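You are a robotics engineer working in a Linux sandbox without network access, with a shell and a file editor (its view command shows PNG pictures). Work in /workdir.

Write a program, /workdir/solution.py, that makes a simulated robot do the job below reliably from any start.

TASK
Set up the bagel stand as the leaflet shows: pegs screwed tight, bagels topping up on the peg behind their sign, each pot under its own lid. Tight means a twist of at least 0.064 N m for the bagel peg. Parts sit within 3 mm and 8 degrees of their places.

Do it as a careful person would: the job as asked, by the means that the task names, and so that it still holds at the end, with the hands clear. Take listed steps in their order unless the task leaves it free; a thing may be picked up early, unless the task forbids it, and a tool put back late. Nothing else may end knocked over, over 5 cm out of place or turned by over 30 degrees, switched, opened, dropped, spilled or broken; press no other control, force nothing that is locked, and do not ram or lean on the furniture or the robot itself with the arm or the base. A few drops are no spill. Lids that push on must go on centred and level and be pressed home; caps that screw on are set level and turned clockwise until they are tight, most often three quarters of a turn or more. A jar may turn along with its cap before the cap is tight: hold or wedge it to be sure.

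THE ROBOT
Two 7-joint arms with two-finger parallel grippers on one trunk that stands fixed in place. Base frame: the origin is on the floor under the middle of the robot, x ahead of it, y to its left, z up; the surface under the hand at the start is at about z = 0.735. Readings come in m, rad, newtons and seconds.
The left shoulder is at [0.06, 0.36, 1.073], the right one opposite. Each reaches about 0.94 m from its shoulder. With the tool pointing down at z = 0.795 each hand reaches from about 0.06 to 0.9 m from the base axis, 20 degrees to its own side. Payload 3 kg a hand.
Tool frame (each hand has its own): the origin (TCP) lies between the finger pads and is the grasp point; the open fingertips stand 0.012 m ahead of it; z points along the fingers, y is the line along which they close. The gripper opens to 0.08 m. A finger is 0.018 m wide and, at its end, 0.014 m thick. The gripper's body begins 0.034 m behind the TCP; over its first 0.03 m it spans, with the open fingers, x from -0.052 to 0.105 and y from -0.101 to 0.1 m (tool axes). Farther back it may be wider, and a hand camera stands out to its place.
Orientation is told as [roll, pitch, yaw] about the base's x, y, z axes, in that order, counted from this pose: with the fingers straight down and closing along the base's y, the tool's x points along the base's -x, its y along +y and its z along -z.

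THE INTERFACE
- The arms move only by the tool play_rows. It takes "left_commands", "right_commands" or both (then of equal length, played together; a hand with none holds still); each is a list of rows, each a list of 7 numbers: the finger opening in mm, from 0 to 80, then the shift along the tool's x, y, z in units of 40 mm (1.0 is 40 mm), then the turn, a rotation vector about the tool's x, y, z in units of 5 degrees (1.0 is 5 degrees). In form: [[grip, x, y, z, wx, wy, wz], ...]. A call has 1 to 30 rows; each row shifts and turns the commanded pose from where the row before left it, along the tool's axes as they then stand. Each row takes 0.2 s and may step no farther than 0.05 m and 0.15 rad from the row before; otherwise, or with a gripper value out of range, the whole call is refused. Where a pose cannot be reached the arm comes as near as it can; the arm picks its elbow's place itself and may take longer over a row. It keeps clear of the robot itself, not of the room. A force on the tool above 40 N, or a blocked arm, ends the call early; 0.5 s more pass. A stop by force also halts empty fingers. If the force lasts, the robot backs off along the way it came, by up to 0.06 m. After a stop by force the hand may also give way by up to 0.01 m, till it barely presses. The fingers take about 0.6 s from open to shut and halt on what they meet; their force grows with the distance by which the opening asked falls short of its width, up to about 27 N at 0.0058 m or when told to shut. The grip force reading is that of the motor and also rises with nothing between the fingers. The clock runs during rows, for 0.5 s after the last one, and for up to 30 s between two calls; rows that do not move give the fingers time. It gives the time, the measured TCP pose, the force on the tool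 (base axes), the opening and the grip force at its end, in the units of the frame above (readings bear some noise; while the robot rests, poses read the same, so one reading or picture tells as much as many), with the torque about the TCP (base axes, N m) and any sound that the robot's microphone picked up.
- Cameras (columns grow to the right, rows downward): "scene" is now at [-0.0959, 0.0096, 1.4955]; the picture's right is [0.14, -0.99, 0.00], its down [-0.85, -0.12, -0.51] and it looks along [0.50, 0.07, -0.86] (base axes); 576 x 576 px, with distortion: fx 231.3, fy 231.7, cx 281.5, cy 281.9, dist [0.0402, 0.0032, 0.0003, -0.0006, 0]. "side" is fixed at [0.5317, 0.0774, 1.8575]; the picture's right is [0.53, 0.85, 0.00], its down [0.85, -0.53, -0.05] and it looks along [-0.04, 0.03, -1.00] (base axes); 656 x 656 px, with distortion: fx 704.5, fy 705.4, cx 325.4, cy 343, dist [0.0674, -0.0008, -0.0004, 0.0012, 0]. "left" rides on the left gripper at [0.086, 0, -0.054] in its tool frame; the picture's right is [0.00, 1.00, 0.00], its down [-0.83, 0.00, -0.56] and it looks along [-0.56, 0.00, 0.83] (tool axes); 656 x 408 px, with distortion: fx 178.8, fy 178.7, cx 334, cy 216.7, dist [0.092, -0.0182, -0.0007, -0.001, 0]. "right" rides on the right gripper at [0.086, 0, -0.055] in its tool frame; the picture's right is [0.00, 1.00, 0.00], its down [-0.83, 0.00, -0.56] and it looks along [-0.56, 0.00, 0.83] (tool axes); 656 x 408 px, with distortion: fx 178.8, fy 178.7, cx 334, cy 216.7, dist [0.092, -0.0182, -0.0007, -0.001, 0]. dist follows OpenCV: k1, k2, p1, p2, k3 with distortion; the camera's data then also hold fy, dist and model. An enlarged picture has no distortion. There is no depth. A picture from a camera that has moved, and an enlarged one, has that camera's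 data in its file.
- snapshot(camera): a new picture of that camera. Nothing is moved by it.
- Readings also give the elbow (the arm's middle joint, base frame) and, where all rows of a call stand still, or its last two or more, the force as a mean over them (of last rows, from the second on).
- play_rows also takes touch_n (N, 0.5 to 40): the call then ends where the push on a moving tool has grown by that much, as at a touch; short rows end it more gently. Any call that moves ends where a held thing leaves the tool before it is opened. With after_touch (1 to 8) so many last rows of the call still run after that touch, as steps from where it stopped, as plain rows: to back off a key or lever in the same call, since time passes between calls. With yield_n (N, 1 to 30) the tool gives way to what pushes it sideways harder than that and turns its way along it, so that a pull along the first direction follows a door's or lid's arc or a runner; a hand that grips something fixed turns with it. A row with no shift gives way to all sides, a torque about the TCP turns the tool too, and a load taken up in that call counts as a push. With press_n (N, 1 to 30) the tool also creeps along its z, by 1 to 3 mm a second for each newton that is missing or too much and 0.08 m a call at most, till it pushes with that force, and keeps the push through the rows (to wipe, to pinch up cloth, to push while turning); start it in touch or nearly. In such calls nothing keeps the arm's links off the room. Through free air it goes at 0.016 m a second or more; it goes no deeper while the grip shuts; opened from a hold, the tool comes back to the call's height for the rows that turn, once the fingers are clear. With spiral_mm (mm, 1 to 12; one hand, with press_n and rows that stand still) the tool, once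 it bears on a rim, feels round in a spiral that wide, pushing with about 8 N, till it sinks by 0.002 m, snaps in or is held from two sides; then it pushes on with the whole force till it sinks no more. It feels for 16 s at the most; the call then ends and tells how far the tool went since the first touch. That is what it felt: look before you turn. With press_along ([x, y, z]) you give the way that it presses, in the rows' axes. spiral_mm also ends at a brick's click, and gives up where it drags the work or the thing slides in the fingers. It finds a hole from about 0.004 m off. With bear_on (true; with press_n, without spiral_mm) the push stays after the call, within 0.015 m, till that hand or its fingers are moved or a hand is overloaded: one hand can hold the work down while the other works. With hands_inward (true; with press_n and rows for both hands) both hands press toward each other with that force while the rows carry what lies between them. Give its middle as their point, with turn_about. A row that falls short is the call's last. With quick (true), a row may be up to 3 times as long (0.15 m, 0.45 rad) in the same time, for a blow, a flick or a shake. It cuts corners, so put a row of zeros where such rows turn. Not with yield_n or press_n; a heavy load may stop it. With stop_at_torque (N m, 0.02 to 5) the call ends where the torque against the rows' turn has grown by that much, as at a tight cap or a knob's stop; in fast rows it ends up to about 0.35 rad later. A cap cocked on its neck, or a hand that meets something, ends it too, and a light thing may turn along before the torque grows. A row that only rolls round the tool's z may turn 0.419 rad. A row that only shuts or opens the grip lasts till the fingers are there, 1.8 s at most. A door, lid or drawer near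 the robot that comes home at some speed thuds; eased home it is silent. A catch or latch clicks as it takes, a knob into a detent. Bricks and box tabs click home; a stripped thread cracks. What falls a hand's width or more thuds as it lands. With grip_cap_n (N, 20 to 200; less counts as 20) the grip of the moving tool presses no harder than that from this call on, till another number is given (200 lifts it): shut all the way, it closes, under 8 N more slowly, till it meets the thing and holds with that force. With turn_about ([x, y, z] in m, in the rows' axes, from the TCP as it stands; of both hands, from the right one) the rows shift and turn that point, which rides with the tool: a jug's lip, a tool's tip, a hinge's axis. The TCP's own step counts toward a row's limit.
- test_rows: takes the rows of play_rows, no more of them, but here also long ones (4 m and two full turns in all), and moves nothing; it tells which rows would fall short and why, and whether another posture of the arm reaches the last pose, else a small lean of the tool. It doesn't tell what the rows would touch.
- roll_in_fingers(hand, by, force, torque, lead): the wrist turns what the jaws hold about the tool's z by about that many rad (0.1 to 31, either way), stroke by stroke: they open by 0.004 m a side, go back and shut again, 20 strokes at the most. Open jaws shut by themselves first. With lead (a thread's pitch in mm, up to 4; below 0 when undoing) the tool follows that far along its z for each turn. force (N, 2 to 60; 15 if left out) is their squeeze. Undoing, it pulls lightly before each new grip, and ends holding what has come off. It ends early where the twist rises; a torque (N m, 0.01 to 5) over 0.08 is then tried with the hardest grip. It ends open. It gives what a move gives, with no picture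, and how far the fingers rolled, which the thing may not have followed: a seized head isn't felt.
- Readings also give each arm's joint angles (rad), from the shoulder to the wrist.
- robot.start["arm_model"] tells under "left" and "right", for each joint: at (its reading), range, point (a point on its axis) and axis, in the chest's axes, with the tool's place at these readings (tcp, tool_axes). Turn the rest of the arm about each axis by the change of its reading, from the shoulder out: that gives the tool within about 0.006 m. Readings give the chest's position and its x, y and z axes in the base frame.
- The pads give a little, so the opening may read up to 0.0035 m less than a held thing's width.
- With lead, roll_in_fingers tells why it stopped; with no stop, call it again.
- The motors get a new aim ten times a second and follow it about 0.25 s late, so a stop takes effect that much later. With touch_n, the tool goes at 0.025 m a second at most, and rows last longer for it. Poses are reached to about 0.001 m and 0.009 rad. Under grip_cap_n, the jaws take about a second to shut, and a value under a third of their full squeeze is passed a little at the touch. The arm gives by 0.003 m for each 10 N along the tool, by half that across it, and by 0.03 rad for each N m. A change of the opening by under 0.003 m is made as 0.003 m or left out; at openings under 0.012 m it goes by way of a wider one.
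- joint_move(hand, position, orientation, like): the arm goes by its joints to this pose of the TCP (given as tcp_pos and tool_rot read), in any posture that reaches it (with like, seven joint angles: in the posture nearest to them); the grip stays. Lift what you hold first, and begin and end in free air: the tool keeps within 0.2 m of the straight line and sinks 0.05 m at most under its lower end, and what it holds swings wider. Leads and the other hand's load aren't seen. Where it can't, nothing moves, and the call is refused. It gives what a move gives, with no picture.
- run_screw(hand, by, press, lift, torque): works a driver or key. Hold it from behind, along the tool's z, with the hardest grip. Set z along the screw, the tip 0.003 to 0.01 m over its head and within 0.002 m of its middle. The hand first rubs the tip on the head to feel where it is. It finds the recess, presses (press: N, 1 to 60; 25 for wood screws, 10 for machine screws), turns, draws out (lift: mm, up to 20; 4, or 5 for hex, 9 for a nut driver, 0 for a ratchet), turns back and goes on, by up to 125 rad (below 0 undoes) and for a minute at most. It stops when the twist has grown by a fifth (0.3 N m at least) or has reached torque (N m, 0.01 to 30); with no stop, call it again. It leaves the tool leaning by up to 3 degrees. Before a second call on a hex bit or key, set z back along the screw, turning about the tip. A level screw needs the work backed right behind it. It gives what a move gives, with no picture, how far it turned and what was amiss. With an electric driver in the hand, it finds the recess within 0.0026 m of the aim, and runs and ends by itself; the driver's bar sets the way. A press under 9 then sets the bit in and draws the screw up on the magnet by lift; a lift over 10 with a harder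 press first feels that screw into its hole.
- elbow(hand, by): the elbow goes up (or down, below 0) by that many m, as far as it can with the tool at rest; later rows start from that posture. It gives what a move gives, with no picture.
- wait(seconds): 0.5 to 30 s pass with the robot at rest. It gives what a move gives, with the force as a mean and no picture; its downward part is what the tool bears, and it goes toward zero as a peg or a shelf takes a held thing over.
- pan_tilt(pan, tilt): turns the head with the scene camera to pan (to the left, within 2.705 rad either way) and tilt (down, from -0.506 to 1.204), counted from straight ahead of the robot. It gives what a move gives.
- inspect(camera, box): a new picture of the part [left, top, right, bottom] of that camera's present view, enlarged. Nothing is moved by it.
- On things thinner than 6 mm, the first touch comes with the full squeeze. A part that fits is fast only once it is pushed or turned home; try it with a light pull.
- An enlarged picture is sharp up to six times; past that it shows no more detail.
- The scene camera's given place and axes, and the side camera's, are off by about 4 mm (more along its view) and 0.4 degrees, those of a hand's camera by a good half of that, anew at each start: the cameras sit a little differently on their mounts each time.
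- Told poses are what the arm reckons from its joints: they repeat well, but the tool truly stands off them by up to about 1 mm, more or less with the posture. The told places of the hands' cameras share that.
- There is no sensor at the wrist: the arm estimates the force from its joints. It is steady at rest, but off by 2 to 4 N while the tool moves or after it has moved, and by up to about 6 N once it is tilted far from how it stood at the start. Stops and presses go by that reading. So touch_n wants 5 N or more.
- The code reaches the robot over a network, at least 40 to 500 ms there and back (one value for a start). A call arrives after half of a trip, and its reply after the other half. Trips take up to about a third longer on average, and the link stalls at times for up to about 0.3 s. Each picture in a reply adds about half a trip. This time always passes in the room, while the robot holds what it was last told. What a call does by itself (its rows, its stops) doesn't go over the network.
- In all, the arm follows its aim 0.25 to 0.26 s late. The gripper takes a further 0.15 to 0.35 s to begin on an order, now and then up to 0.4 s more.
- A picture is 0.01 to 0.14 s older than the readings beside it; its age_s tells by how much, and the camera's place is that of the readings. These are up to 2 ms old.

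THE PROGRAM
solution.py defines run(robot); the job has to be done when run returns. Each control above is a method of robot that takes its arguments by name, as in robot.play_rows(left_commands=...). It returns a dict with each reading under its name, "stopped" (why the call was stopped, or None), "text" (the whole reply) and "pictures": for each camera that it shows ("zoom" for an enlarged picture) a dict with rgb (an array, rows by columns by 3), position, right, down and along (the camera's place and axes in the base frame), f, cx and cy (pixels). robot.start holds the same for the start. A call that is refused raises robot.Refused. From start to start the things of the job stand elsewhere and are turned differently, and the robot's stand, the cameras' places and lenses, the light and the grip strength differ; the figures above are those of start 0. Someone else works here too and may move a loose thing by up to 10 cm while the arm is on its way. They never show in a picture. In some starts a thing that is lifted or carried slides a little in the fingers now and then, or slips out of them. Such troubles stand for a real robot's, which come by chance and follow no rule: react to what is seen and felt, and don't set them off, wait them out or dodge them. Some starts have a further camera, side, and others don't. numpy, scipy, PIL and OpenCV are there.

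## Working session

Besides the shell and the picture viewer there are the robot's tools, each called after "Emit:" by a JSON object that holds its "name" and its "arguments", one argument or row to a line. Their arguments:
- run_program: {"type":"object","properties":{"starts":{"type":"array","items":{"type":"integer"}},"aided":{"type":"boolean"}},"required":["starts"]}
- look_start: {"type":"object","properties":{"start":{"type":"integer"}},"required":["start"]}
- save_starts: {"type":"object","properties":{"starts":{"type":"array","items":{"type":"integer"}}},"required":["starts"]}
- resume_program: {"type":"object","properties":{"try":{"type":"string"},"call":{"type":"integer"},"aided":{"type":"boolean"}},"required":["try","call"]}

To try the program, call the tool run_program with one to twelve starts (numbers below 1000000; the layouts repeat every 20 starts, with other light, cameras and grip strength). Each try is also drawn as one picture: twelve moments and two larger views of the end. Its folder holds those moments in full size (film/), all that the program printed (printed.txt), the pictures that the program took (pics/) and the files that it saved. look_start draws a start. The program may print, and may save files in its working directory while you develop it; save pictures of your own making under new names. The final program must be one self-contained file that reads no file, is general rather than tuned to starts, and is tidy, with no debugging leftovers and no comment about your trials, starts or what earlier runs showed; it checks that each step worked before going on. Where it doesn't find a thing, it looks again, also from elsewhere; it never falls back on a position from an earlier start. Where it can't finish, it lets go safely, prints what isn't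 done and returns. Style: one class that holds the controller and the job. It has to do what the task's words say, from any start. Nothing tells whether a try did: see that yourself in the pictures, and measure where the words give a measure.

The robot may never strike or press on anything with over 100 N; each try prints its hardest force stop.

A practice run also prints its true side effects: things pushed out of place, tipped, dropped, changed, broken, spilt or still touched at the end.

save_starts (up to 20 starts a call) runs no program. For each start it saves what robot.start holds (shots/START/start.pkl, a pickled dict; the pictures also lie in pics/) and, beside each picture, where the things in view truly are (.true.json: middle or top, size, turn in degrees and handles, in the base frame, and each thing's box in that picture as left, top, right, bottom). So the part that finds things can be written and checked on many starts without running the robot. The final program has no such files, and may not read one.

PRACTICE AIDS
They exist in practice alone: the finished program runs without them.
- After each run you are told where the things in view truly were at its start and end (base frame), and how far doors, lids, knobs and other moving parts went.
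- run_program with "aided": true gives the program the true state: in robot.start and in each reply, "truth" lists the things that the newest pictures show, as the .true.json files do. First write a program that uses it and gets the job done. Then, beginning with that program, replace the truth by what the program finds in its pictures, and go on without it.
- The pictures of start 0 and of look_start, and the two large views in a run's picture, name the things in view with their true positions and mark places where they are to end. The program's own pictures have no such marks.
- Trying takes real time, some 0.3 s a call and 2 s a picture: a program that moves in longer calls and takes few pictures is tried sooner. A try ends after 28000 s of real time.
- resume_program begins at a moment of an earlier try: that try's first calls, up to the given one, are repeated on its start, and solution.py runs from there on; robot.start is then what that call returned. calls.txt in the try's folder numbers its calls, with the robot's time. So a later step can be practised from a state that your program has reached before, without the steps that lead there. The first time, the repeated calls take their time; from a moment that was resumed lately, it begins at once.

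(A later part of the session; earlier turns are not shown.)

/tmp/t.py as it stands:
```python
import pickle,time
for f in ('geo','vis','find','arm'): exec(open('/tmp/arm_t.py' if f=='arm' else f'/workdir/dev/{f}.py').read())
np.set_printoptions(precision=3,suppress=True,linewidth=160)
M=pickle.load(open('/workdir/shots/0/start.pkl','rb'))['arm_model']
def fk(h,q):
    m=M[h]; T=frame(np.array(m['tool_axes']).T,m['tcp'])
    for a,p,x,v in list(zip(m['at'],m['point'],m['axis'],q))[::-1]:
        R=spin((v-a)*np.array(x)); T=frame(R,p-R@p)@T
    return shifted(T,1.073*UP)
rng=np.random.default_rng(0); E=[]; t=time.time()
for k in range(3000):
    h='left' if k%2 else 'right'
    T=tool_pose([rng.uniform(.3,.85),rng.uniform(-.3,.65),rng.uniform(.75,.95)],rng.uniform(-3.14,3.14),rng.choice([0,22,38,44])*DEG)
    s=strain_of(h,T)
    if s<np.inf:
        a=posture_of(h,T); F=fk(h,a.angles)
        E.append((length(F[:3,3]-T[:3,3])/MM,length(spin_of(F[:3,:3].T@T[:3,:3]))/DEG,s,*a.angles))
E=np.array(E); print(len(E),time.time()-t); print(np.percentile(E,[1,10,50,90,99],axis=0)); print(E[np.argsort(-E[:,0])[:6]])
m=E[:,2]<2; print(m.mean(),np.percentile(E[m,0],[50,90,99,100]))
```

```bash
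cd /workdir; cat dev/vis.py dev/find.py
```

```text
STUDS = np.array([[-100, 55, 25], [0, 55, 25], [100, 55, 25]]) * MM
SLOTS = np.array([[-100, -5, 25], [0, -5, 25], [100, -5, 25]]) * MM
WELLS = np.array([[-50, -60, 25], [50, -60, 25]]) * MM


def make_rims():
    """Points on the rims of the board's slots and wells, and the way that each rim runs (anticlockwise)."""
    corners = np.array([[1, -1, 0], [1, 1, 0], [-1, 1, 0], [-1, -1, 0], [1, -1, 0]]) * [25.75, 5.75, 0] * MM
    slot = np.vstack([np.linspace(a, b, 24 if i % 2 else 12)[2:-2] for i, (a, b) in enumerate(zip(corners, corners[1:]))])
    slot_runs = np.vstack([[unit(b - a)] * (20 if i % 2 else 8) for i, (a, b) in enumerate(zip(corners, corners[1:]))])
    angle = np.arange(48) * np.pi / 24
    well = np.stack([np.cos(angle), np.sin(angle), 0 * angle], -1)
    return (np.vstack([c + slot for c in SLOTS] + [c + 24.8 * MM * well for c in WELLS]),
            np.vstack([slot_runs] * 3 + [np.cross(UP, well)] * 2))


RIMS, RIM_RUNS = make_rims()


def convex(corners):
    return Record(corners=corners, planes=np.unique(ConvexHull(corners).equations.round(6), axis=0))


@lru_cache
def hand_pieces(opening):
    """The hand as convex pieces in the tool's frame: six of the fingers, then five of the body."""
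    def piece(*layers):
        return convex(np.array([(x, y, -h) for h, xs, ys in layers for x in xs for y in ys]) * MM)

    pieces = []
    for side in (-1, 1):
        def span(inner, outer):
            return side * (opening / MM / 2 + inner), side * (opening / MM / 2 + outer)
        pieces += [piece((-12, (-7, 7), span(0, 14.5)), (-9, (-9, 9), span(0, 14.5)), (6.5, (-9, 9), span(0, 14.5))),
                   piece((6.5, (-9, 9), span(7, 15)), (24, (-10.5, 10.5), span(16, 27))),
                   piece((23, (-10.5, 10.5), span(10, 27)), (35, (-10.5, 10.5), span(10, 27)))]
    return pieces + [
        piece((34, (-14, 14), (-96, 96)), (48, (-20, 20), (-102, 102)), (100, (-24, 24), (-102, 102))),
        piece((44, (-53, -27), (-21, 21)), (85, (-53, -27), (-21, 21))),
        piece((52, (97,), (-15, 15)), (62, (75,), (-15, 15)), (72, (111,), (-15, 15)), (86, (92,), (-15, 15))),
        piece((70, (82,), (-8, 8)), (81, (87,), (-8, 8)), (90, (28,), (-8, 8)), (101, (32,), (-8, 8))),
        piece((95, (-33, 33), (-33, 33)), (108, (-48, 48), (-90, 90)), (145, (-48, 48), (-90, 90)),
              (290, (-50, 50), (-50, 50)))]


def distance_to_pieces(pieces, points):
    """A lower bound of the distance from points to the nearest of some convex pieces."""
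    return np.min([(points @ p.planes[:, :3].T + p.planes[:, 3]).max(-1) for p in pieces], axis=0)


# ---------------------------------------------------------------- pictures

def project(view, points):
    local = apply(inverse(view.pose), points)
    return view.centre + view.focal * local[..., :2] / np.maximum(local[..., 2:], 0.005)


def on_level(view, pixels, height):
    rays = np.concatenate([(pixels - view.centre) / view.focal, np.ones_like(pixels[..., :1])], -1) @ view.pose[:3, :3].T
    return view.pose[:3, 3] + rays * (height - view.pose[2, 3]) / np.minimum(rays[..., 2:], -1e-3)


def in_picture(view, pixels, margin=0):
    return ((pixels >= margin) & (pixels <= np.array(view.image.shape[1::-1]) - 1 - margin)).all(-1)


def sample(image, pixels):
    grid = np.asarray(pixels, np.float32).reshape(-1, pixels.shape[-2], 2)
    values = cv2.remap(image, grid, None, cv2.INTER_LINEAR, borderMode=cv2.BORDER_CONSTANT)
    return values.reshape(pixels.shape[:-1] + image.shape[2:])


def hidden(view, points, thing, others):
    """Which points the thing itself, other things or the fingers hide from the camera."""
    steps = np.r_[2:100:2, 100:260:4][:, None] * MM
    steps = steps[steps[:, 0] < length(view.pose[:3, 3] - points).max(initial=0)]
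    sights = (view.pose[:3, 3] - points)[:, None]
    rays = points[:, None] + np.minimum(steps, length(sights)[..., None]) * unit(sights)
    blocked = (distance_to(thing, rays) < -0.6 * MM).any(1)
    for other in others:
        if other is not thing:
            blocked |= (distance_to(other, rays) < (-0.6 if other.kind == "board" else 1.2) * MM).any(1)
    if view.fingers:
        blocked |= (distance_to_pieces(view.fingers, apply(inverse(view.tool), rays)) < 1.2 * MM).any(1)
    return blocked


def visible_edges(view, thing, others):
    """Points on a thing's outline and creases (own frame), their directions, and which are dark on their left."""
    shape = thing.shape
    eye = apply(inverse(thing.pose), view.pose[:3, 3])
    facing = (((eye - shape.faces) * shape.normals).sum(1) > 0)[shape.pairs]
    chosen = (facing[:, 0] != facing[:, 1]) | (facing.all(1) & shape.sharp)
    if thing.kind == "bagel":
        chosen &= length(shape.edges[:, :2]) > 20 * MM
    points, runs = shape.edges[chosen], (shape.runs * np.where(facing[:, :1], 1, -1))[chosen]
    rim = np.full(len(points), thing.kind == "bagel")
    if thing.kind == "board":
        points, runs, rim = np.vstack([points, RIMS]), np.vstack([runs, RIM_RUNS]), np.r_[rim, [True] * len(RIMS)]
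    placed = apply(thing.pose, points)
    seen = in_picture(view, project(view, placed), 4)
    seen[seen] = ~hidden(view, placed[seen], thing, others)
    return points[seen], runs[seen], rim[seen]


def without_seeds(view, image):
    size = int(view.focal * 1.5 * MM / (view.pose[2, 3] - TABLE)) * 2 + 3
    return cv2.morphologyEx(image, cv2.MORPH_CLOSE, cv2.getStructuringElement(cv2.MORPH_ELLIPSE, (size, size)))


def edge_image(view, thing):
    """The picture in which a thing's edges show best: for a bagel, how much more red than blue there is."""
    if thing.kind != "bagel":
        return view.image
    return np.dstack([without_seeds(view, view.image[..., 0] - view.image[..., 2])] * 3)


def edge_offsets(view, image, points, runs, rim, reach):
    """How far off each point the picture's edge lies (m, across the sight), and how that varies with the point."""
    eye = view.pose[:3, 3]
    pixels = project(view, points)
    along = unit(project(view, points + 0.1 * MM * runs) - pixels)
    across = np.stack([-along[:, 1], along[:, 0]], -1)
    slope = np.stack([((project(view, points + 0.1 * MM * axis) - pixels) * across).sum(1) for axis in np.eye(3)], -1)
    scale = np.maximum(length(slope) / (0.1 * MM), 1.0)
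    width = np.maximum(reach * scale, 2.0)
    count = int(min(np.ceil(1.5 * width.max()), 60)) + 1
    steps = np.arange(-count, count + 1.0)
    line = pixels[:, None] + steps[:, None] * across[:, None]
    profile = sum(sample(image, line + k * along[:, None]) for k in (-1.5, 0, 1.5)) / 3
    change = profile[:, 2:] - profile[:, :-2]
    strength = np.where(rim[:, None], np.maximum(change.sum(-1), 0) / 3 ** 0.5, length(change))
    strength *= in_picture(view, line[:, 1:-1], 3)
    before, here, after = strength[:, :-2], strength[:, 1:-1], strength[:, 2:]
    merit = np.sqrt(here) * ((here > before) & (here >= after)) * np.exp(-0.5 * (steps[2:-2] / width[:, None]) ** 2)
    best = (np.arange(len(points)), merit.argmax(1))
    bend = np.minimum(before[best] - 2 * here[best] + after[best], -1e-6)
    offset = steps[2:-2][best[1]] + np.clip((before[best] - after[best]) / (2 * bend), -0.5, 0.5)
    trust = np.clip(here[best] / 0.12 - 0.2, 0, 1) * (merit[best] > 0)
    return offset / scale, unit(slope), trust, scale


def fit_edges(views, thing, others, shift, turn, reach=4 * MM, near=None, mount=None, pivot=None):
    """Moves a thing till its edges lie on those in the pictures; returns the share of them that do.

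    shift and turn are the doubts about its pose along and about the base's axes. Edges close to the point
    near count most. With mount, the doubts about the camera's place on the hand, that is corrected too.
    The thing turns about its middle, or about the pivot.
    """
    pivot = thing.shape.height / 2 * UP if pivot is None else apply(inverse(thing.pose), pivot)
    doubts = np.r_[shift, turn, mount if mount is not None else []] + 1e-7
    moved, share = np.zeros(len(doubts)), 0.0
    images = [edge_image(view, thing) for view in views]
    for stage, span in enumerate(np.r_[np.geomspace(reach, 0.5 * MM, 7), 0.5 * MM]):
        middle = apply(thing.pose, pivot)
        if stage % 3 == 0:
            edges = [visible_edges(view, thing, others) for view in views]
        slopes, offsets, weights, grains = [], [], [], []
        for view, image, (points, runs, rim) in zip(views, images, edges):
            if not len(points):
                continue
            points, runs = apply(thing.pose, points), runs @ thing.pose[:3, :3].T
            offset, normal, trust, scale = edge_offsets(view, image, points, runs, rim, span)
            slope = [normal, np.cross(points - middle, normal)]
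            if mount is not None:
                slope += [-normal @ view.tool[:3, :3], -np.cross(points - view.pose[:3, 3], normal) @ view.tool[:3, :3]]
            grain = 0.15 * MM + 0.5 / scale
            closeness = 1.0 if near is None else 1 / (1 + (length(points - near) / 0.06) ** 2)
            slopes.append(np.hstack(slope))
            offsets.append(offset)
            weights.append(trust * closeness / (4 * grain ** 2))
            grains.append(grain)
        if sum(map(len, offsets)) < 12:
            return 0.0
        slopes, offsets, weights, grains = map(np.concatenate, (slopes, offsets, weights, grains))
        step = np.zeros(len(doubts))
        for _ in range(6):
            robust = weights / (1 + ((offsets - slopes @ step) / (grains + span / 3)) ** 2) ** 2
            step = np.linalg.solve(slopes.T * robust @ slopes + np.diag(doubts ** -2),
                                   slopes.T * robust @ offsets - moved / doubts ** 2)
        moved += step
        thing.pose = frame(spin(step[3:6]), middle + step[:3]) @ shifted(thing.pose, -middle)
        if mount is not None:
            for view in views:
                local = inverse(view.tool) @ view.pose
                view.pose = view.tool @ frame(spin(step[9:]) @ local[:3, :3], local[:3, 3] + step[6:9])
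        share = np.mean((np.abs(offsets - slopes @ step) < 1.5 * grains) & (weights > 0))
    return share


# ---------------------------------------------------------------- finding things by their colours

# Against the table's colour: log red / green, log blue / green, log brightness; then the spread of each.
COLOURS = {
    "table": [(0, 0, -0.1, 0.035, 0.04, 0.35)],
    "blue": [(-0.1, 0.42, -0.3, 0.1, 0.1, 0.4), (-0.38, 0.58, -0.65, 0.08, 0.07, 0.3)],
    "green": [(-0.17, -0.26, -0.35, 0.06, 0.11, 0.35), (-0.34, -0.39, -0.65, 0.06, 0.07, 0.25)],
    "blue spread": [(0.35, -0.16, -0.45, 0.06, 0.08, 0.2)],
    "green spread": [(-0.02, -0.43, -0.3, 0.04, 0.07, 0.2)],
    "sesame": [(0.15, -0.02, 0.1, 0.035, 0.04, 0.3)],
    "poppy": [(0.07, 0.1, -1.05, 0.05, 0.07, 0.28), (0.26, 0.1, -1.4, 0.08, 0.07, 0.22)],
    "onion": [(0.68, -0.5, -0.45, 0.08, 0.16, 0.28), (0.66, -0.72, -0.95, 0.07, 0.22, 0.22)],
    "dough": [(0.38, -0.28, -0.15, 0.07, 0.08, 0.3), (0.55, -0.36, -0.3, 0.1, 0.06, 0.25)],
    "beech": [(0.3, -0.16, -0.05, 0.045, 0.055, 0.25)],
    "board": [(0.42, -0.04, -0.6, 0.06, 0.05, 0.2)],
    "tray": [(0.13, 0.12, 0.25, 0.035, 0.04, 0.2), (0.42, -0.3, -0.15, 0.1, 0.07, 0.25)],
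    "leaflet": [(0.13, 0.06, 0.1, 0.035, 0.04, 0.2)],
}
FIXTURES = ("leaflet", "board", "tray")


def tones(image):
    return np.dstack([image[..., 0] - image[..., 1], image[..., 2] - image[..., 1], image.mean(-1)])


def likeness(view, colour):
    """For each pixel, from 0 to 1, how far it has this colour."""
    if colour not in view.maps:
        models = np.array(COLOURS[colour], np.float32)
        apart = np.min([(((view.tones - model[:3]) / model[3:]) ** 2).sum(-1) for model in models], axis=0)
        view.maps[colour] = 1 / (1 + (apart / 7) ** 3)
    return view.maps[colour]


def cover(view, clouds):
    """The pixels that the convex hulls of these clouds of points take up."""
    mask = np.zeros(view.image.shape[:2], np.uint8)
    for cloud in clouds:
        ahead = cloud[apply(inverse(view.pose), cloud)[:, 2] > 0.01]
        if len(ahead) > 2:
            cv2.fillConvexPoly(mask, cv2.convexHull(np.round(project(view, ahead)).astype(np.int32)), 1)
    return mask > 0


def evidence_for(view, thing, others):
    """For each pixel and each paint of the thing, from -1 to 1, how far it speaks for the thing."""
    body = likeness(view, thing.colour)
    if thing.kind == "bagel":
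        body = without_seeds(view, body)
    spread = likeness(view, thing.colour + " spread") if thing.kind == "pot" else body
    evidence = 2 * np.dstack([body, np.maximum(spread, body / 2), np.maximum(spread, body)]) - 1
    if thing.kind in FIXTURES:
        evidence = np.maximum(evidence, -0.2 - 0.8 * likeness(view, "table")[..., None])
        evidence[~cover(view, [view.table])] *= 0.4
    clouds = [apply(other.pose, chunk) for other in others if other.kind not in ("board", "tray")
              for chunk in other.shape.chunks]
    clouds += [apply(view.tool, piece.corners) for piece in view.fingers]
    evidence[cover(view, clouds)] = -0.1
    return evidence


def agreement(view, shape, evidence, turn, origins):
    """The evidence summed over a shape's outline at each of these origins, and the size of that outline."""
    points = origins[:, None] + shape.faces[shape.spots] @ turn.T
    weights = np.maximum((unit(view.pose[:3, 3] - points) * (shape.normals[shape.spots] @ turn.T)).sum(-1), 0)
    values = sample(evidence, project(view, points))[:, np.arange(len(shape.spots)), shape.paints[shape.spots]]
    return (weights * values).sum(1), weights.sum(1)


def best_match(view, thing, evidence, turns, spots, step):
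    """The thing's likeliest pose, resting in one of these ways on one of these spots, and its match up to 1."""
    shape, best = thing.shape, Record(total=0.0)
    size = view.focal * np.ptp(shape.hull, axis=0).max() / np.median(length(spots - view.pose[:3, 3]))
    nearby = cv2.blur((evidence[..., 0] > 0).astype(np.float32), (int(size / 2) + 1,) * 2)
    promise = sample(nearby, project(view, spots + shape.height / 3 * UP)[:, None])[:, 0]
    spots = spots[np.argsort(-promise)[:min((promise > 0.1).sum(), 600)]]

    def consider(turn, origins):
        totals, sizes = agreement(view, shape, evidence, turn, origins)
        if totals.max() > best.total:
            i = totals.argmax()
            best.total, best.match, best.pose = totals[i], totals[i] / sizes[i], frame(turn, origins[i])

    for turn in turns if len(spots) else ():
        hull = shape.hull @ turn.T
        consider(turn, spots - np.r_[(hull.min(0) + hull.max(0))[:2] / 2, min(hull[:, 2].min(), 0)])
    if best.total == 0:
        return None, 0.0
    around = np.array([(x, y, 0) for x in range(-2, 3) for y in range(-2, 3)])
    for scale in (1 / 2, 1 / 4, 1 / 8):
        pose = best.pose
        for yaw in np.arange(-2, 3) * 10 * DEG * scale if len(turns) > 1 else [0]:
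            consider(spin(yaw * UP) @ pose[:3, :3], pose[:3, 3] + around * step * scale)
    return best.pose, best.match


def match_of(view, thing, others):
    """How well the colours show the thing where it is thought to be (up to 1), and the share of it in sight."""
    evidence = evidence_for(view, thing, others)
    in_sight = np.ones_like(evidence) * (evidence != np.float32(-0.1))
    (total, size), (seen, _) = (np.ravel(agreement(view, thing.shape, values, thing.pose[:3, :3], thing.pose[None, :3, 3]))
                                for values in (evidence * in_sight, in_sight))
    return total / max(seen, 1e-6), seen / size


def commonest_tone(views, points):
    """The tone that most of these points have."""
    found = []
    for view in views:
        pixels = project(view, points)
        found.append(sample(tones(view.image), pixels[None])[0][in_picture(view, pixels, 2)])
    found = np.vstack(found)
    found = found[::len(found) // 800 + 1]
    alike = length((found[:, None] - found) * [1, 1, 0.15]) < 0.04
    return np.median(found[alike[alike.sum(1).argmax()]], axis=0)


def topping_of(view, bagel, others):
    """A bagel's flavour by its flakes or seeds; "plain" for its underside, None where too little of it shows."""
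    around, across = np.meshgrid(np.arange(0, 360, 3) * DEG, np.arange(-45, 46, 7.5) * DEG)
    radius = 20 + 10 * np.sin(across)
    points = apply(bagel.pose, np.dstack([radius * np.cos(around), radius * np.sin(around), 10 + 10 * np.cos(across)]) * MM)
    pixels = project(view, points)
    seen = in_picture(view, pixels, 2) & ~hidden(view, points.reshape(-1, 3), bagel, others).reshape(around.shape)
    seen &= np.roll(seen, 3, 1)
    if seen.mean() < 0.3:
        return None
    found = sample(view.tones, pixels)
    red, blue, light = (found - np.roll(found, 3, 1))[seen].T
    if np.percentile(np.abs(light), 75) < 0.065:
        return "plain"
    if np.mean(found[seen][:, 0] > 0.55) > 0.1:
        return "onion"
    if np.mean((blue - red) * light) > 0.62 * np.var(light):
        return "sesame"
    return "poppy"


def lettering_of(view, sign):
    """How far the lettering on a sign's near face speaks for its being the right way up; the word sits high."""
    face = np.sign(apply(inverse(sign.pose), view.pose[:3, 3])[1])
    x, z = np.meshgrid(np.arange(-21, 21.1, 0.7), np.arange(5, 29.1, 0.5))
    light = sample(view.tones[..., 2], project(view, apply(sign.pose, np.dstack([x, np.full_like(x, 5 * face), z]) * MM)))
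    return np.minimum(np.abs(np.diff(light)), 0.2).mean(1) @ (z[:, 0] - 17)
```

```bash
cd /workdir; grep -E "STEP|examined|plan|REPORT|TURNED|STOPPED|grip|touched" runs/026_start102/log.txt | cut -c1-190 | head -90
```

```text
27 t=50 STEP 12 sesame sign
29 t=54 REPORT setup no hand can bring it to its place
30 t=57 TURNED
36 t=66 examined sign standing [] 7.16 [0.6306 -0.1845 0.7521] 0.444 0.0182
36 t=66 STEP 0 beech peg
38 t=71 REPORT setup no hand can bring it to its place
39 t=73 TURNED
45 t=82 examined peg standing [] 0 [0.7081 -0.0308 0.7818] 0.0865 -0.695
45 t=82 STEP 9 sesame bagel
52 t=94 plan left -35.8 via None pick [0.4752 0.6184 0.7576] -102 32 put [0.4533 -0.2206 0.7786] 1.65
66 t=115 play_rows STOPPED stopped in row 1 (left hand): the held thing left the tool; the commanded pose is now the  
70 t=120 play_rows STOPPED stopped in row 1 (left hand): the held thing left the tool; the commanded pose is now the  
71 t=121 grip 58.3 2 [0.011 -0.0641 0.728]
80 t=142 TURNED
89 t=163 examined bagel askew ['plain', 'plain', 'plain'] 0 [0.4326 -0.229 0.7469] 177 1.03
91 t=163 plan right -35.8 via None pick [0.4338 -0.2299 0.7515] 118 32 put [0.5622 -0.2956 0.7786] -65.7
106 t=186 play_rows STOPPED stopped in row 1 (right hand): the held thing left the tool; the commanded pose is now the 
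110 t=191 play_rows STOPPED stopped in row 1 (right hand): the held thing left the tool; the commanded pose is now the 
111 t=192 grip 58 2.9 [-0.6278 0.4484 0.212]
125 t=218 examined bagel standing ['sesame', 'sesame', 'sesame'] 0 [0.5499 -0.3625 0.7466] 3.44 0.448
125 t=218 STEP 15 blue pot
129 t=222 plan right -24.1 via None pick [0.5347 -0.2005 0.7617] 107 32 put [0.465 -0.311 0.7606] -33.6
138 t=238 grip 47.5 22.4 [0.0709 -0.5377 -0.4033]
142 t=248 play_rows STOPPED stopped in row 3 (right hand): the force on the tool changed by as much as was asked; the  
145 t=253 TURNED
151 t=262 examined pot askew [] 0 [0.4646 -0.2197 0.7587] 90.2 -0.326
155 t=271 plan left -25.9 via None pick [0.4686 -0.2121 0.7612] -66.6 32 put [0.4811 -0.2191 0.7607] -2.98
166 t=290 grip 47 23.6 [0.3654 0.205 -0.476]
170 t=300 play_rows STOPPED stopped in row 3 (left hand): the force on the tool changed by as much as was asked; the c 
182 t=325 examined pot standing [] 0 [0.4836 -0.2173 0.7527] 0.239 0.599
182 t=325 STEP 17 blue lid
186 t=331 plan right -19.4 via None pick [0.4084 -0.0527 0.7506] 109 32 put [0.4597 -0.3414 0.7666] -32.9
196 t=347 grip 48.8 22.6 [0.1068 0.5126 -0.3138]
204 t=364 TURNED
210 t=374 examined lid askew [] 0 [0.4552 -0.341 0.7477] 134 -2.2
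214 t=381 plan left -27.3 via None pick [0.4578 -0.3417 0.7544] 128 32 put [0.4035 -0.2224 0.7599] 2.36
217 t=391 REPORT it is not where it was
227 t=414 examined lid askew [] 0 [0.4611 -0.3394 0.7541] 15 1.41
229 t=414 plan right -2.21 via None pick [0.4602 -0.3396 0.7513] -39.3 -12 put [0.6831 0.0823 0.7455] -98.5
231 t=422 REPORT it is not where it was
238 t=432 examined lid askew [] 0 [0.4601 -0.3376 0.7543] 18.2 0.81
240 t=432 plan right -2.19 via None pick [0.4588 -0.3375 0.7515] -49.3 -12 put [0.683 0.0824 0.7455] -107
242 t=438 REPORT it is not where it was
249 t=448 examined lid askew [] 0 [0.4534 -0.3433 0.7505] 135 0.859
253 t=454 plan left -27 via None pick [0.4556 -0.3448 0.7572] 108 32 put [0.4058 -0.0741 0.7602] 18.6
261 t=470 plan left -24.6 via None pick [0.457 -0.3475 0.7574] 105 32 put [0.6859 0.0886 0.7605] 88.1
268 t=477 plan left -24.5 via None pick [0.4566 -0.3475 0.7575] 108 32 put [0.6857 0.0887 0.7605] 88
275 t=483 plan left -24.4 via None pick [0.4573 -0.3478 0.7575] 111 32 put [0.6853 0.0888 0.7605] 87.7
282 t=489 plan left -24.7 via None pick [0.4573 -0.3479 0.7575] 112 32 put [0.6852 0.0888 0.7604] 87.6
289 t=495 REPORT it could not be taken
292 t=496 plan left -25.1 via None pick [0.4566 -0.3487 0.7576] 114 32 put [0.685 0.0888 0.7602] 87.4
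299 t=504 plan left -25 via None pick [0.4571 -0.3478 0.7576] 114 32 put [0.6851 0.0888 0.7602] 87.5
301 t=505 REPORT it is not where it was
311 t=528 examined lid askew [] 0 [0.4542 -0.3456 0.7515] 126 -1.04
315 t=534 plan left -32.6 via None pick [0.4575 -0.3455 0.7576] 139 32 put [0.4055 -0.0732 0.7583] 17.8
325 t=554 grip 34.3 22.7 [0.2214 0.7252 0.0088]
328 t=557 REPORT the fingers missed it
```

```bash
cd /workdir; cat dev/t.py; cat dev/t18.py; ls runs/026_start102 | head -20
```

```text
import sys, json, pickle, glob, re, time
sys.path.insert(0,'/workdir/dev')
for _f in ('geo','vis','find'): exec(open(f'/workdir/dev/{_f}.py').read())
np.set_printoptions(precision=3,suppress=True,linewidth=200)
def tablecol(v):
    F=tones(v.image).reshape(-1,3); g=F[(F[:,0]<-0.04)&(F[:,1]<-0.04)&(F[:,1]>-0.3)]
    return np.median(g,0)
def mkview(f,tool=None,opening=None):
    c=json.load(open(f.replace('.png','.json')))
    rgb=cv2.imread(f)[...,::-1].copy()
    if 'dist' in c:
        K=np.array([[c['f'],0,c['cx']],[0,c['fy'],c['cy']],[0,0,1]]); K2=K.copy(); K2[1,1]=c['f']
        rgb=cv2.undistort(rgb,K,np.array(c['dist'],float),None,K2)
    Rm=Rotation.from_matrix(np.array([c['right'],c['down'],c['along']]).T).as_matrix()
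    v=Record(rgb=rgb,image=np.log(cv2.GaussianBlur(rgb.astype(np.float32),(0,0),0.8)+12),pose=frame(Rm,c['position']),focal=c['f'],centre=np.array([c['cx'],c['cy']]),fingers=[],tool=np.eye(4),maps={})
    v.tones=tones(v.image)-tablecol(v)
    if tool is not None: v.tool=tool; v.fingers=hand_pieces(opening)[:7]
    return v
def thing(kind,pose,colour=None): return Record(kind=kind,shape=SHAPES[kind],pose=pose,colour=colour)
def draw(v,things,others=(),scale=1):
    im=cv2.resize(v.rgb,None,fx=scale,fy=scale,interpolation=cv2.INTER_CUBIC)
    for t in things:
        p,r,rim=visible_edges(v,t,others)
        for u in project(v,apply(t.pose,p)):
            cv2.circle(im,tuple(np.round(((u+0.5)*scale-0.5)*8).astype(int)),5,(255,0,255),-1,cv2.LINE_AA,3)
    return im
def save(f,im): cv2.imwrite(f,np.ascontiguousarray(im[...,::-1]))
NOM=frame(Rotation.from_matrix(np.array([[0,1,0],[-0.8263,0,-0.5633],[-0.5633,0,0.8263]]).T).as_matrix(),[0.0857,0,-0.0546])
def handview(f,opening):
    v=mkview(f); v.tool=v.pose@inverse(NOM); v.fingers=hand_pieces(opening)[:7]; return v
def truth_things(tr):
    out=[]
    for t in tr:
        n=t['name']; k='board' if 'board' in n else 'bagel' if n.endswith('bagel') else 'sign' if 'sign' in n else 'lid' if 'lid' in n else 'pot' if 'pot' in n else None
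        if k is None: continue
        th=thing(k,upright(t['centre'][:2]+[t['foot_top_z'][0]],t['yaw']*DEG+(np.pi/2 if k=='board' else 0)),n.split()[0]); th.name=n; out.append(th)
    return out
def tile(ims,cols):
    H=max(i.shape[0] for i in ims); W=max(i.shape[1] for i in ims); rows=(len(ims)+cols-1)//cols
    M=np.zeros((rows*H,cols*W,3),np.uint8)
    for k,im in enumerate(ims): M[k//cols*H:k//cols*H+im.shape[0],k%cols*W:k%cols*W+im.shape[1]]=im
    return M
def load_run(run):
    D=pickle.load(open(run+'/looks.pkl','rb')); files=sorted(glob.glob(run+'/pics/*_zoom.png'),key=lambda f:int(f.split('/')[-1].split('_')[0]))
    D['files']=dict(zip(sorted(D['looks'])[::-1],files[::-1])); return D
def mkthings(L):
    out=[]
    for k,c,fl,pl,p in L:
        t=thing(k,p,c); t.flavour=fl; t.placed=pl
        if p is not None: out.append(t)
    return out
def run_view(D,n,final_mount=False):
    L=D['looks'][n]; v=mkview(D['files'][n]); v.pose=L['pose']; v.tool=L['tool']; v.name=L['name']
    if final_mount: v.pose=v.tool@D['mounts'][v.name]
    v.fingers=hand_pieces(L['width'])[:7] if L['width'] is not None else []
    v.tones=tones(v.image)-D['tones'][v.name]; v.table=D['table'][:len(D['table'])//2]+UP; return v
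def after(D,n):
    ns=[k for k in sorted(D['looks']) if k>n]
    return mkthings(D['looks'][ns[0]]['things'] if ns else D['things'])
exec(open('/workdir/dev/t.py').read())
ims=[]
for r,n in eval(sys.argv[1]):
    D=load_run('runs/'+r); n=min(k for k in D['looks'] if k>=n); v=run_view(D,n); T=after(D,n)
    ims.append(draw(v,[t for t in T if t.kind not in('leaflet','tray')] if len(sys.argv)<3 else [],[t for t in T if t.kind!='tray'],1))
save('v/a.png',tile(ims,2 if len(ims)<5 else 3))
calls.txt
film
film.png
log.txt
looks.pkl
pics
printed.txt
solution.py
state_125.pkl
state_182.pkl
state_27.pkl
state_36.pkl
state_45.pkl
```

```bash
cd /workdir; for s in 104 106; do echo == $s; grep -E "STEP|examined|plan|REPORT|TURNED|grip|touched" runs/026_start$s/log.txt | cut -c1-140 | head -70; done
```

```text
== 104
26 t=54 STEP 12 sesame sign
28 t=59 REPORT setup no hand can bring it to its place
29 t=63 TURNED
35 t=73 examined sign standing [] 9.95 [0.6961 -0.11 0.7527] 1.15 0.281
35 t=73 STEP 0 beech peg
37 t=78 REPORT setup no hand can bring it to its place
38 t=80 TURNED
44 t=90 examined peg standing [] 0 [0.7498 -0.0411 0.7823] 0.136 -0.261
44 t=90 STEP 9 sesame bagel
51 t=104 plan left -60.8 via [0.6133 -0.0988] pick [0.5855 0.4596 0.7569] 17 -12 put [0.6128 -0.0991 0.7498] -49.5
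66 t=131 grip 57 2 [0.3583 -0.0049 -0.0527]
76 t=158 plan right -50.6 via None pick [0.6117 -0.0989 0.7505] -50.7 32 put [0.5182 -0.4222 0.779] -33.3
83 t=173 plan right -48.6 via None pick [0.6121 -0.0999 0.7507] -44.5 32 put [0.5427 -0.4019 0.7789] -60
90 t=183 plan right -48.8 via None pick [0.6117 -0.0996 0.7509] -42.6 32 put [0.5437 -0.3996 0.7788] -47
97 t=193 plan right -49.4 via None pick [0.6119 -0.0994 0.7514] -43.5 32 put [0.5439 -0.398 0.7787] -37.8
104 t=203 plan right -49.6 via None pick [0.6116 -0.0996 0.7513] -44.4 32 put [0.5438 -0.3993 0.7787] -45.5
111 t=214 REPORT setup it could not be taken
112 t=215 TURNED
119 t=225 examined bagel standing ['sesame', 'sesame', 'sesame'] 0 [0.6138 -0.099 0.7457] 3.26 -0.427
119 t=225 STEP 15 blue pot
123 t=230 plan right -24 via None pick [0.5871 -0.2192 0.7617] 99.4 32 put [0.6216 -0.394 0.7606] -26
132 t=246 grip 47 33 [-0.7339 0.72 0.3739]
139 t=262 TURNED
145 t=273 examined pot askew [] 0 [0.4631 -0.4255 0.7607] 83.1 0.0645
147 t=273 plan right -22.4 via [0.5286 -0.21] pick [0.4574 -0.4295 0.7646] -0.024 2.45e-15 put [0.5423 -0.2295 0.7645] 64.9
156 t=294 grip 47.4 33.2 [0.0812 0.232 -0.0199]
167 t=316 examined pot askew [] 0 [0.5375 -0.2225 0.759] 88.9 -0.235
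169 t=316 plan right -22.9 via None pick [0.5427 -0.2293 0.7617] 106 32 put [0.6648 -0.3258 0.7606] -75.6
177 t=333 plan right -19.8 via None pick [0.542 -0.2282 0.7617] 106 32 put [0.6398 -0.3468 0.7607] -18.3
184 t=341 plan right -19.6 via None pick [0.542 -0.2282 0.7616] 106 32 put [0.6398 -0.3468 0.7607] -18.3
191 t=349 plan right -19.6 via None pick [0.5418 -0.2283 0.7615] 106 32 put [0.6398 -0.3468 0.7607] -18.2
198 t=356 plan right -19.6 via None pick [0.5418 -0.2282 0.7615] 106 32 put [0.6398 -0.3468 0.7607] -18.3
205 t=364 REPORT it could not be taken
208 t=365 plan right -19.5 via None pick [0.5419 -0.2283 0.7615] 106 32 put [0.6398 -0.3468 0.7607] -18.3
215 t=374 plan right -19.6 via None pick [0.5419 -0.2282 0.7617] 106 32 put [0.6398 -0.3468 0.7607] -18.3
217 t=375 REPORT it is not where it was
224 t=390 examined pot askew [] 0 [0.5372 -0.2225 0.7589] 89 -0.357
226 t=390 plan right -23.1 via None pick [0.5424 -0.2293 0.7615] 106 32 put [0.6648 -0.3258 0.7606] -75.5
235 t=409 plan right -19.7 via None pick [0.5419 -0.2283 0.7617] 106 32 put [0.6398 -0.3468 0.7607] -18.2
242 t=416 plan right -19.5 via None pick [0.542 -0.2282 0.7618] 106 32 put [0.6398 -0.3468 0.7607] -18.3
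249 t=424 plan right -17.7 via None pick [0.5444 -0.2301 0.7629] 106 32 put [0.5647 -0.3968 0.7607] -22.6
256 t=432 plan right -17.5 via None pick [0.5435 -0.2316 0.7636] 105 32 put [0.5898 -0.4219 0.7607] -20.5
263 t=440 REPORT it could not be taken
266 t=441 plan right -17.7 via None pick [0.5438 -0.2321 0.764] 105 32 put [0.5898 -0.4219 0.7607] -20.5
273 t=451 plan right -16.6 via None pick [0.5428 -0.2328 0.7644] 104 32 put [0.5906 -0.4231 0.7608] -32.5
280 t=458 plan right -16.2 via None pick [0.5429 -0.2328 0.7645] 104 32 put [0.5894 -0.4217 0.7608] -18.6
287 t=466 plan right -15.8 via None pick [0.5426 -0.2325 0.7645] 104 32 put [0.5894 -0.4217 0.7608] -18.4
294 t=474 plan right -15.6 via None pick [0.5427 -0.2326 0.7645] 104 32 put [0.5894 -0.4217 0.7608] -18.4
301 t=481 REPORT it could not be taken
304 t=482 plan right -15.5 via None pick [0.5427 -0.2327 0.7646] 104 32 put [0.5894 -0.4217 0.7608] -18.4
311 t=492 plan right -15.3 via None pick [0.5427 -0.2326 0.7646] 104 32 put [0.5906 -0.4231 0.7608] -32.3
318 t=500 plan right -15.1 via None pick [0.5432 -0.2325 0.7649] 104 32 put [0.5905 -0.4231 0.7609] -32.1
325 t=507 plan right -14.9 via None pick [0.5433 -0.2328 0.7649] 104 32 put [0.5898 -0.422 0.7609] -21
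332 t=515 plan right -14.8 via None pick [0.5432 -0.2326 0.7652] 104 32 put [0.5898 -0.4221 0.7609] -20.9
339 t=522 REPORT it could not be taken
340 t=523 STEP 17 blue lid
346 t=534 plan left -24.4 via None pick [0.4517 -0.1049 0.7506] 41.5 32 put [0.4619 -0.1002 0.7666] 10.2
356 t=553 grip 48.3 33 [0.1009 -0.3391 0.5319]
363 t=566 TURNED
372 t=589 REPORT it is not where it was
386 t=622 REPORT it is not where it was
399 t=650 REPORT it is not where it was
412 t=679 REPORT it is not where it was
426 t=711 REPORT it is not where it was
445 t=752 examined lid askew [] 0 [0.4731 -0.0956 0.7433] 138 -5.07
447 t=752 plan right -32 via [0.4704 -0.1044] pick [0.4768 -0.0941 0.7508] -55.9 2.15e-14 put [0.4664 -0.1013 0.7559] -116
449 t=759 REPORT it is not where it was
== 106
25 t=52 STEP 12 sesame sign
27 t=56 REPORT setup no hand can bring it to its place
28 t=59 TURNED
34 t=69 examined sign standing [] 7.23 [0.7915 -0.028 0.7519] 0.337 -0.211
34 t=69 STEP 0 beech peg
36 t=74 REPORT setup no hand can bring it to its place
37 t=76 TURNED
43 t=85 examined peg standing [] 0 [0.8126 0.0602 0.7821] 0.136 -0.42
43 t=85 STEP 9 sesame bagel
50 t=98 plan left -39.8 via [0.5298 0.0603] pick [0.626 0.5662 0.7557] -20 2.04e-27 put [0.5298 0.0603 0.7486] 2.54
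65 t=123 grip 57 2.4 [0.0871 0.6533 -0.4535]
73 t=143 plan right -35.7 via None pick [0.5301 0.0589 0.7509] 79.3 32 put [0.535 -0.216 0.7788] -61.1
91 t=169 grip 57.6 3.2 [-0.02 0.1297 0.5596]
99 t=186 TURNED
105 t=196 examined bagel askew ['plain', 'plain', 'plain'] 0 [0.5535 -0.2492 0.7463] 177 0.287
107 t=196 plan right -36 via None pick [0.5545 -0.2505 0.7508] 106 32 put [0.5591 -0.1917 0.7786] -68
111 t=206 REPORT it is not where it was
118 t=220 examined bagel askew ['plain', 'plain', 'plain'] 0 [0.6068 -0.1764 0.7463] 177 0.225
120 t=220 plan right -35.9 via None pick [0.6075 -0.1778 0.7507] 95.1 32 put [0.5587 -0.1923 0.7786] -69.3
133 t=244 grip 58.2 2.8 [0.5458 0.4234 0.3575]
146 t=269 examined bagel standing ['sesame', 'sesame', 'sesame'] 0 [0.5168 -0.2689 0.7446] 5.64 -2.22
146 t=269 STEP 15 blue pot
150 t=273 plan right -23.9 via None pick [0.6115 -0.1027 0.7618] 90.1 32 put [0.5322 -0.1555 0.7606] -23.7
159 t=288 grip 47.4 31 [0.4716 0.4289 0.7051]
166 t=302 TURNED
172 t=313 examined pot askew [] 0 [0.5994 -0.2118 0.7583] 90.3 -0.765
176 t=322 plan left -24.4 via None pick [0.6033 -0.2041 0.7608] -57.5 32 put [0.5781 -0.1166 0.7607] -1.46
186 t=342 grip 47 32 [0.1945 -0.0041 -0.6037]
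201 t=376 examined pot standing [] 0 [0.5796 -0.1142 0.7521] 0.295 0.0279
201 t=376 STEP 17 blue lid
209 t=395 plan right -23.4 via None pick [0.487 0.1251 0.7505] -39.9 32 put [0.5042 0.0622 0.7666] -12.2
219 t=413 grip 48.6 31.9 [-0.1126 -0.4999 0.2301]
226 t=427 TURNED
232 t=437 examined lid askew [] 0 [0.625 -0.2709 0.757] 133 6.84
234 t=437 plan right -33.1 via [0.495 -0.1636] pick [0.6293 -0.2714 0.7641] -60.7 -8.33e-15 put [0.5004 -0.1642 0.7572] 104
236 t=443 REPORT it is not where it was
243 t=454 REPORT it is not where it was
257 t=487 examined lid askew [] 0 [0.628 -0.2712 0.7517] 136 2.64
259 t=487 plan right -31.2 via [0.4957 -0.1624] pick [0.632 -0.2723 0.759] -68.1 8.53e-15 put [0.5007 -0.1637 0.7564] 96.6
261 t=493 REPORT it is not where it was
268 t=503 REPORT it is not where it was
282 t=533 examined lid askew [] 0 [0.6271 -0.2699 0.7534] 132 2.82
284 t=533 plan right -33.9 via [0.4948 -0.1638] pick [0.6316 -0.2703 0.7604] -59.2 1.3e-14 put [0.5003 -0.1643 0.7576] 106
286 t=540 REPORT it is not where it was
293 t=550 examined lid askew [] 0 [0.6258 -0.2673 0.7517] 131 0.989
295 t=550 plan right -33.8 via [0.5121 -0.1717] pick [0.6302 -0.2683 0.7587] -67.2 -1.13e-14 put [0.508 -0.1678 0.7577] -111
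302 t=563 plan right -32.7 via [0.4949 -0.162] pick [0.6332 -0.2731 0.7587] -69.1 -8.35e-15 put [0.5004 -0.1635 0.758] 95.5
309 t=571 plan right -32.9 via [0.4949 -0.1617] pick [0.6332 -0.2727 0.7587] -70.7 -1.74e-14 put [0.5004 -0.1634 0.7582] 93.9
316 t=580 plan right -33.1 via [0.4948 -0.1617] pick [0.6331 -0.273 0.7586] -70.6 -1.22e-14 put [0.5003 -0.1634 0.7583] 93.9
323 t=588 plan right -33.1 via [0.4947 -0.1619] pick [0.6331 -0.2731 0.7586] -69.5 3.95e-15 put [0.5003 -0.1635 0.7583] 95.1
330 t=596 REPORT it could not be taken
```

```bash
cd /workdir; python dev/t18.py "[('026_start102',206),('026_start102',208),('026_start102',210),('026_start102',217),('026_start102',227),('026_start102',266)]"; python -c "
import cv2; im=cv2.imread('/workdir/v/a.png'); print(im.shape)"
```

```text
(824, 1968, 3)
```

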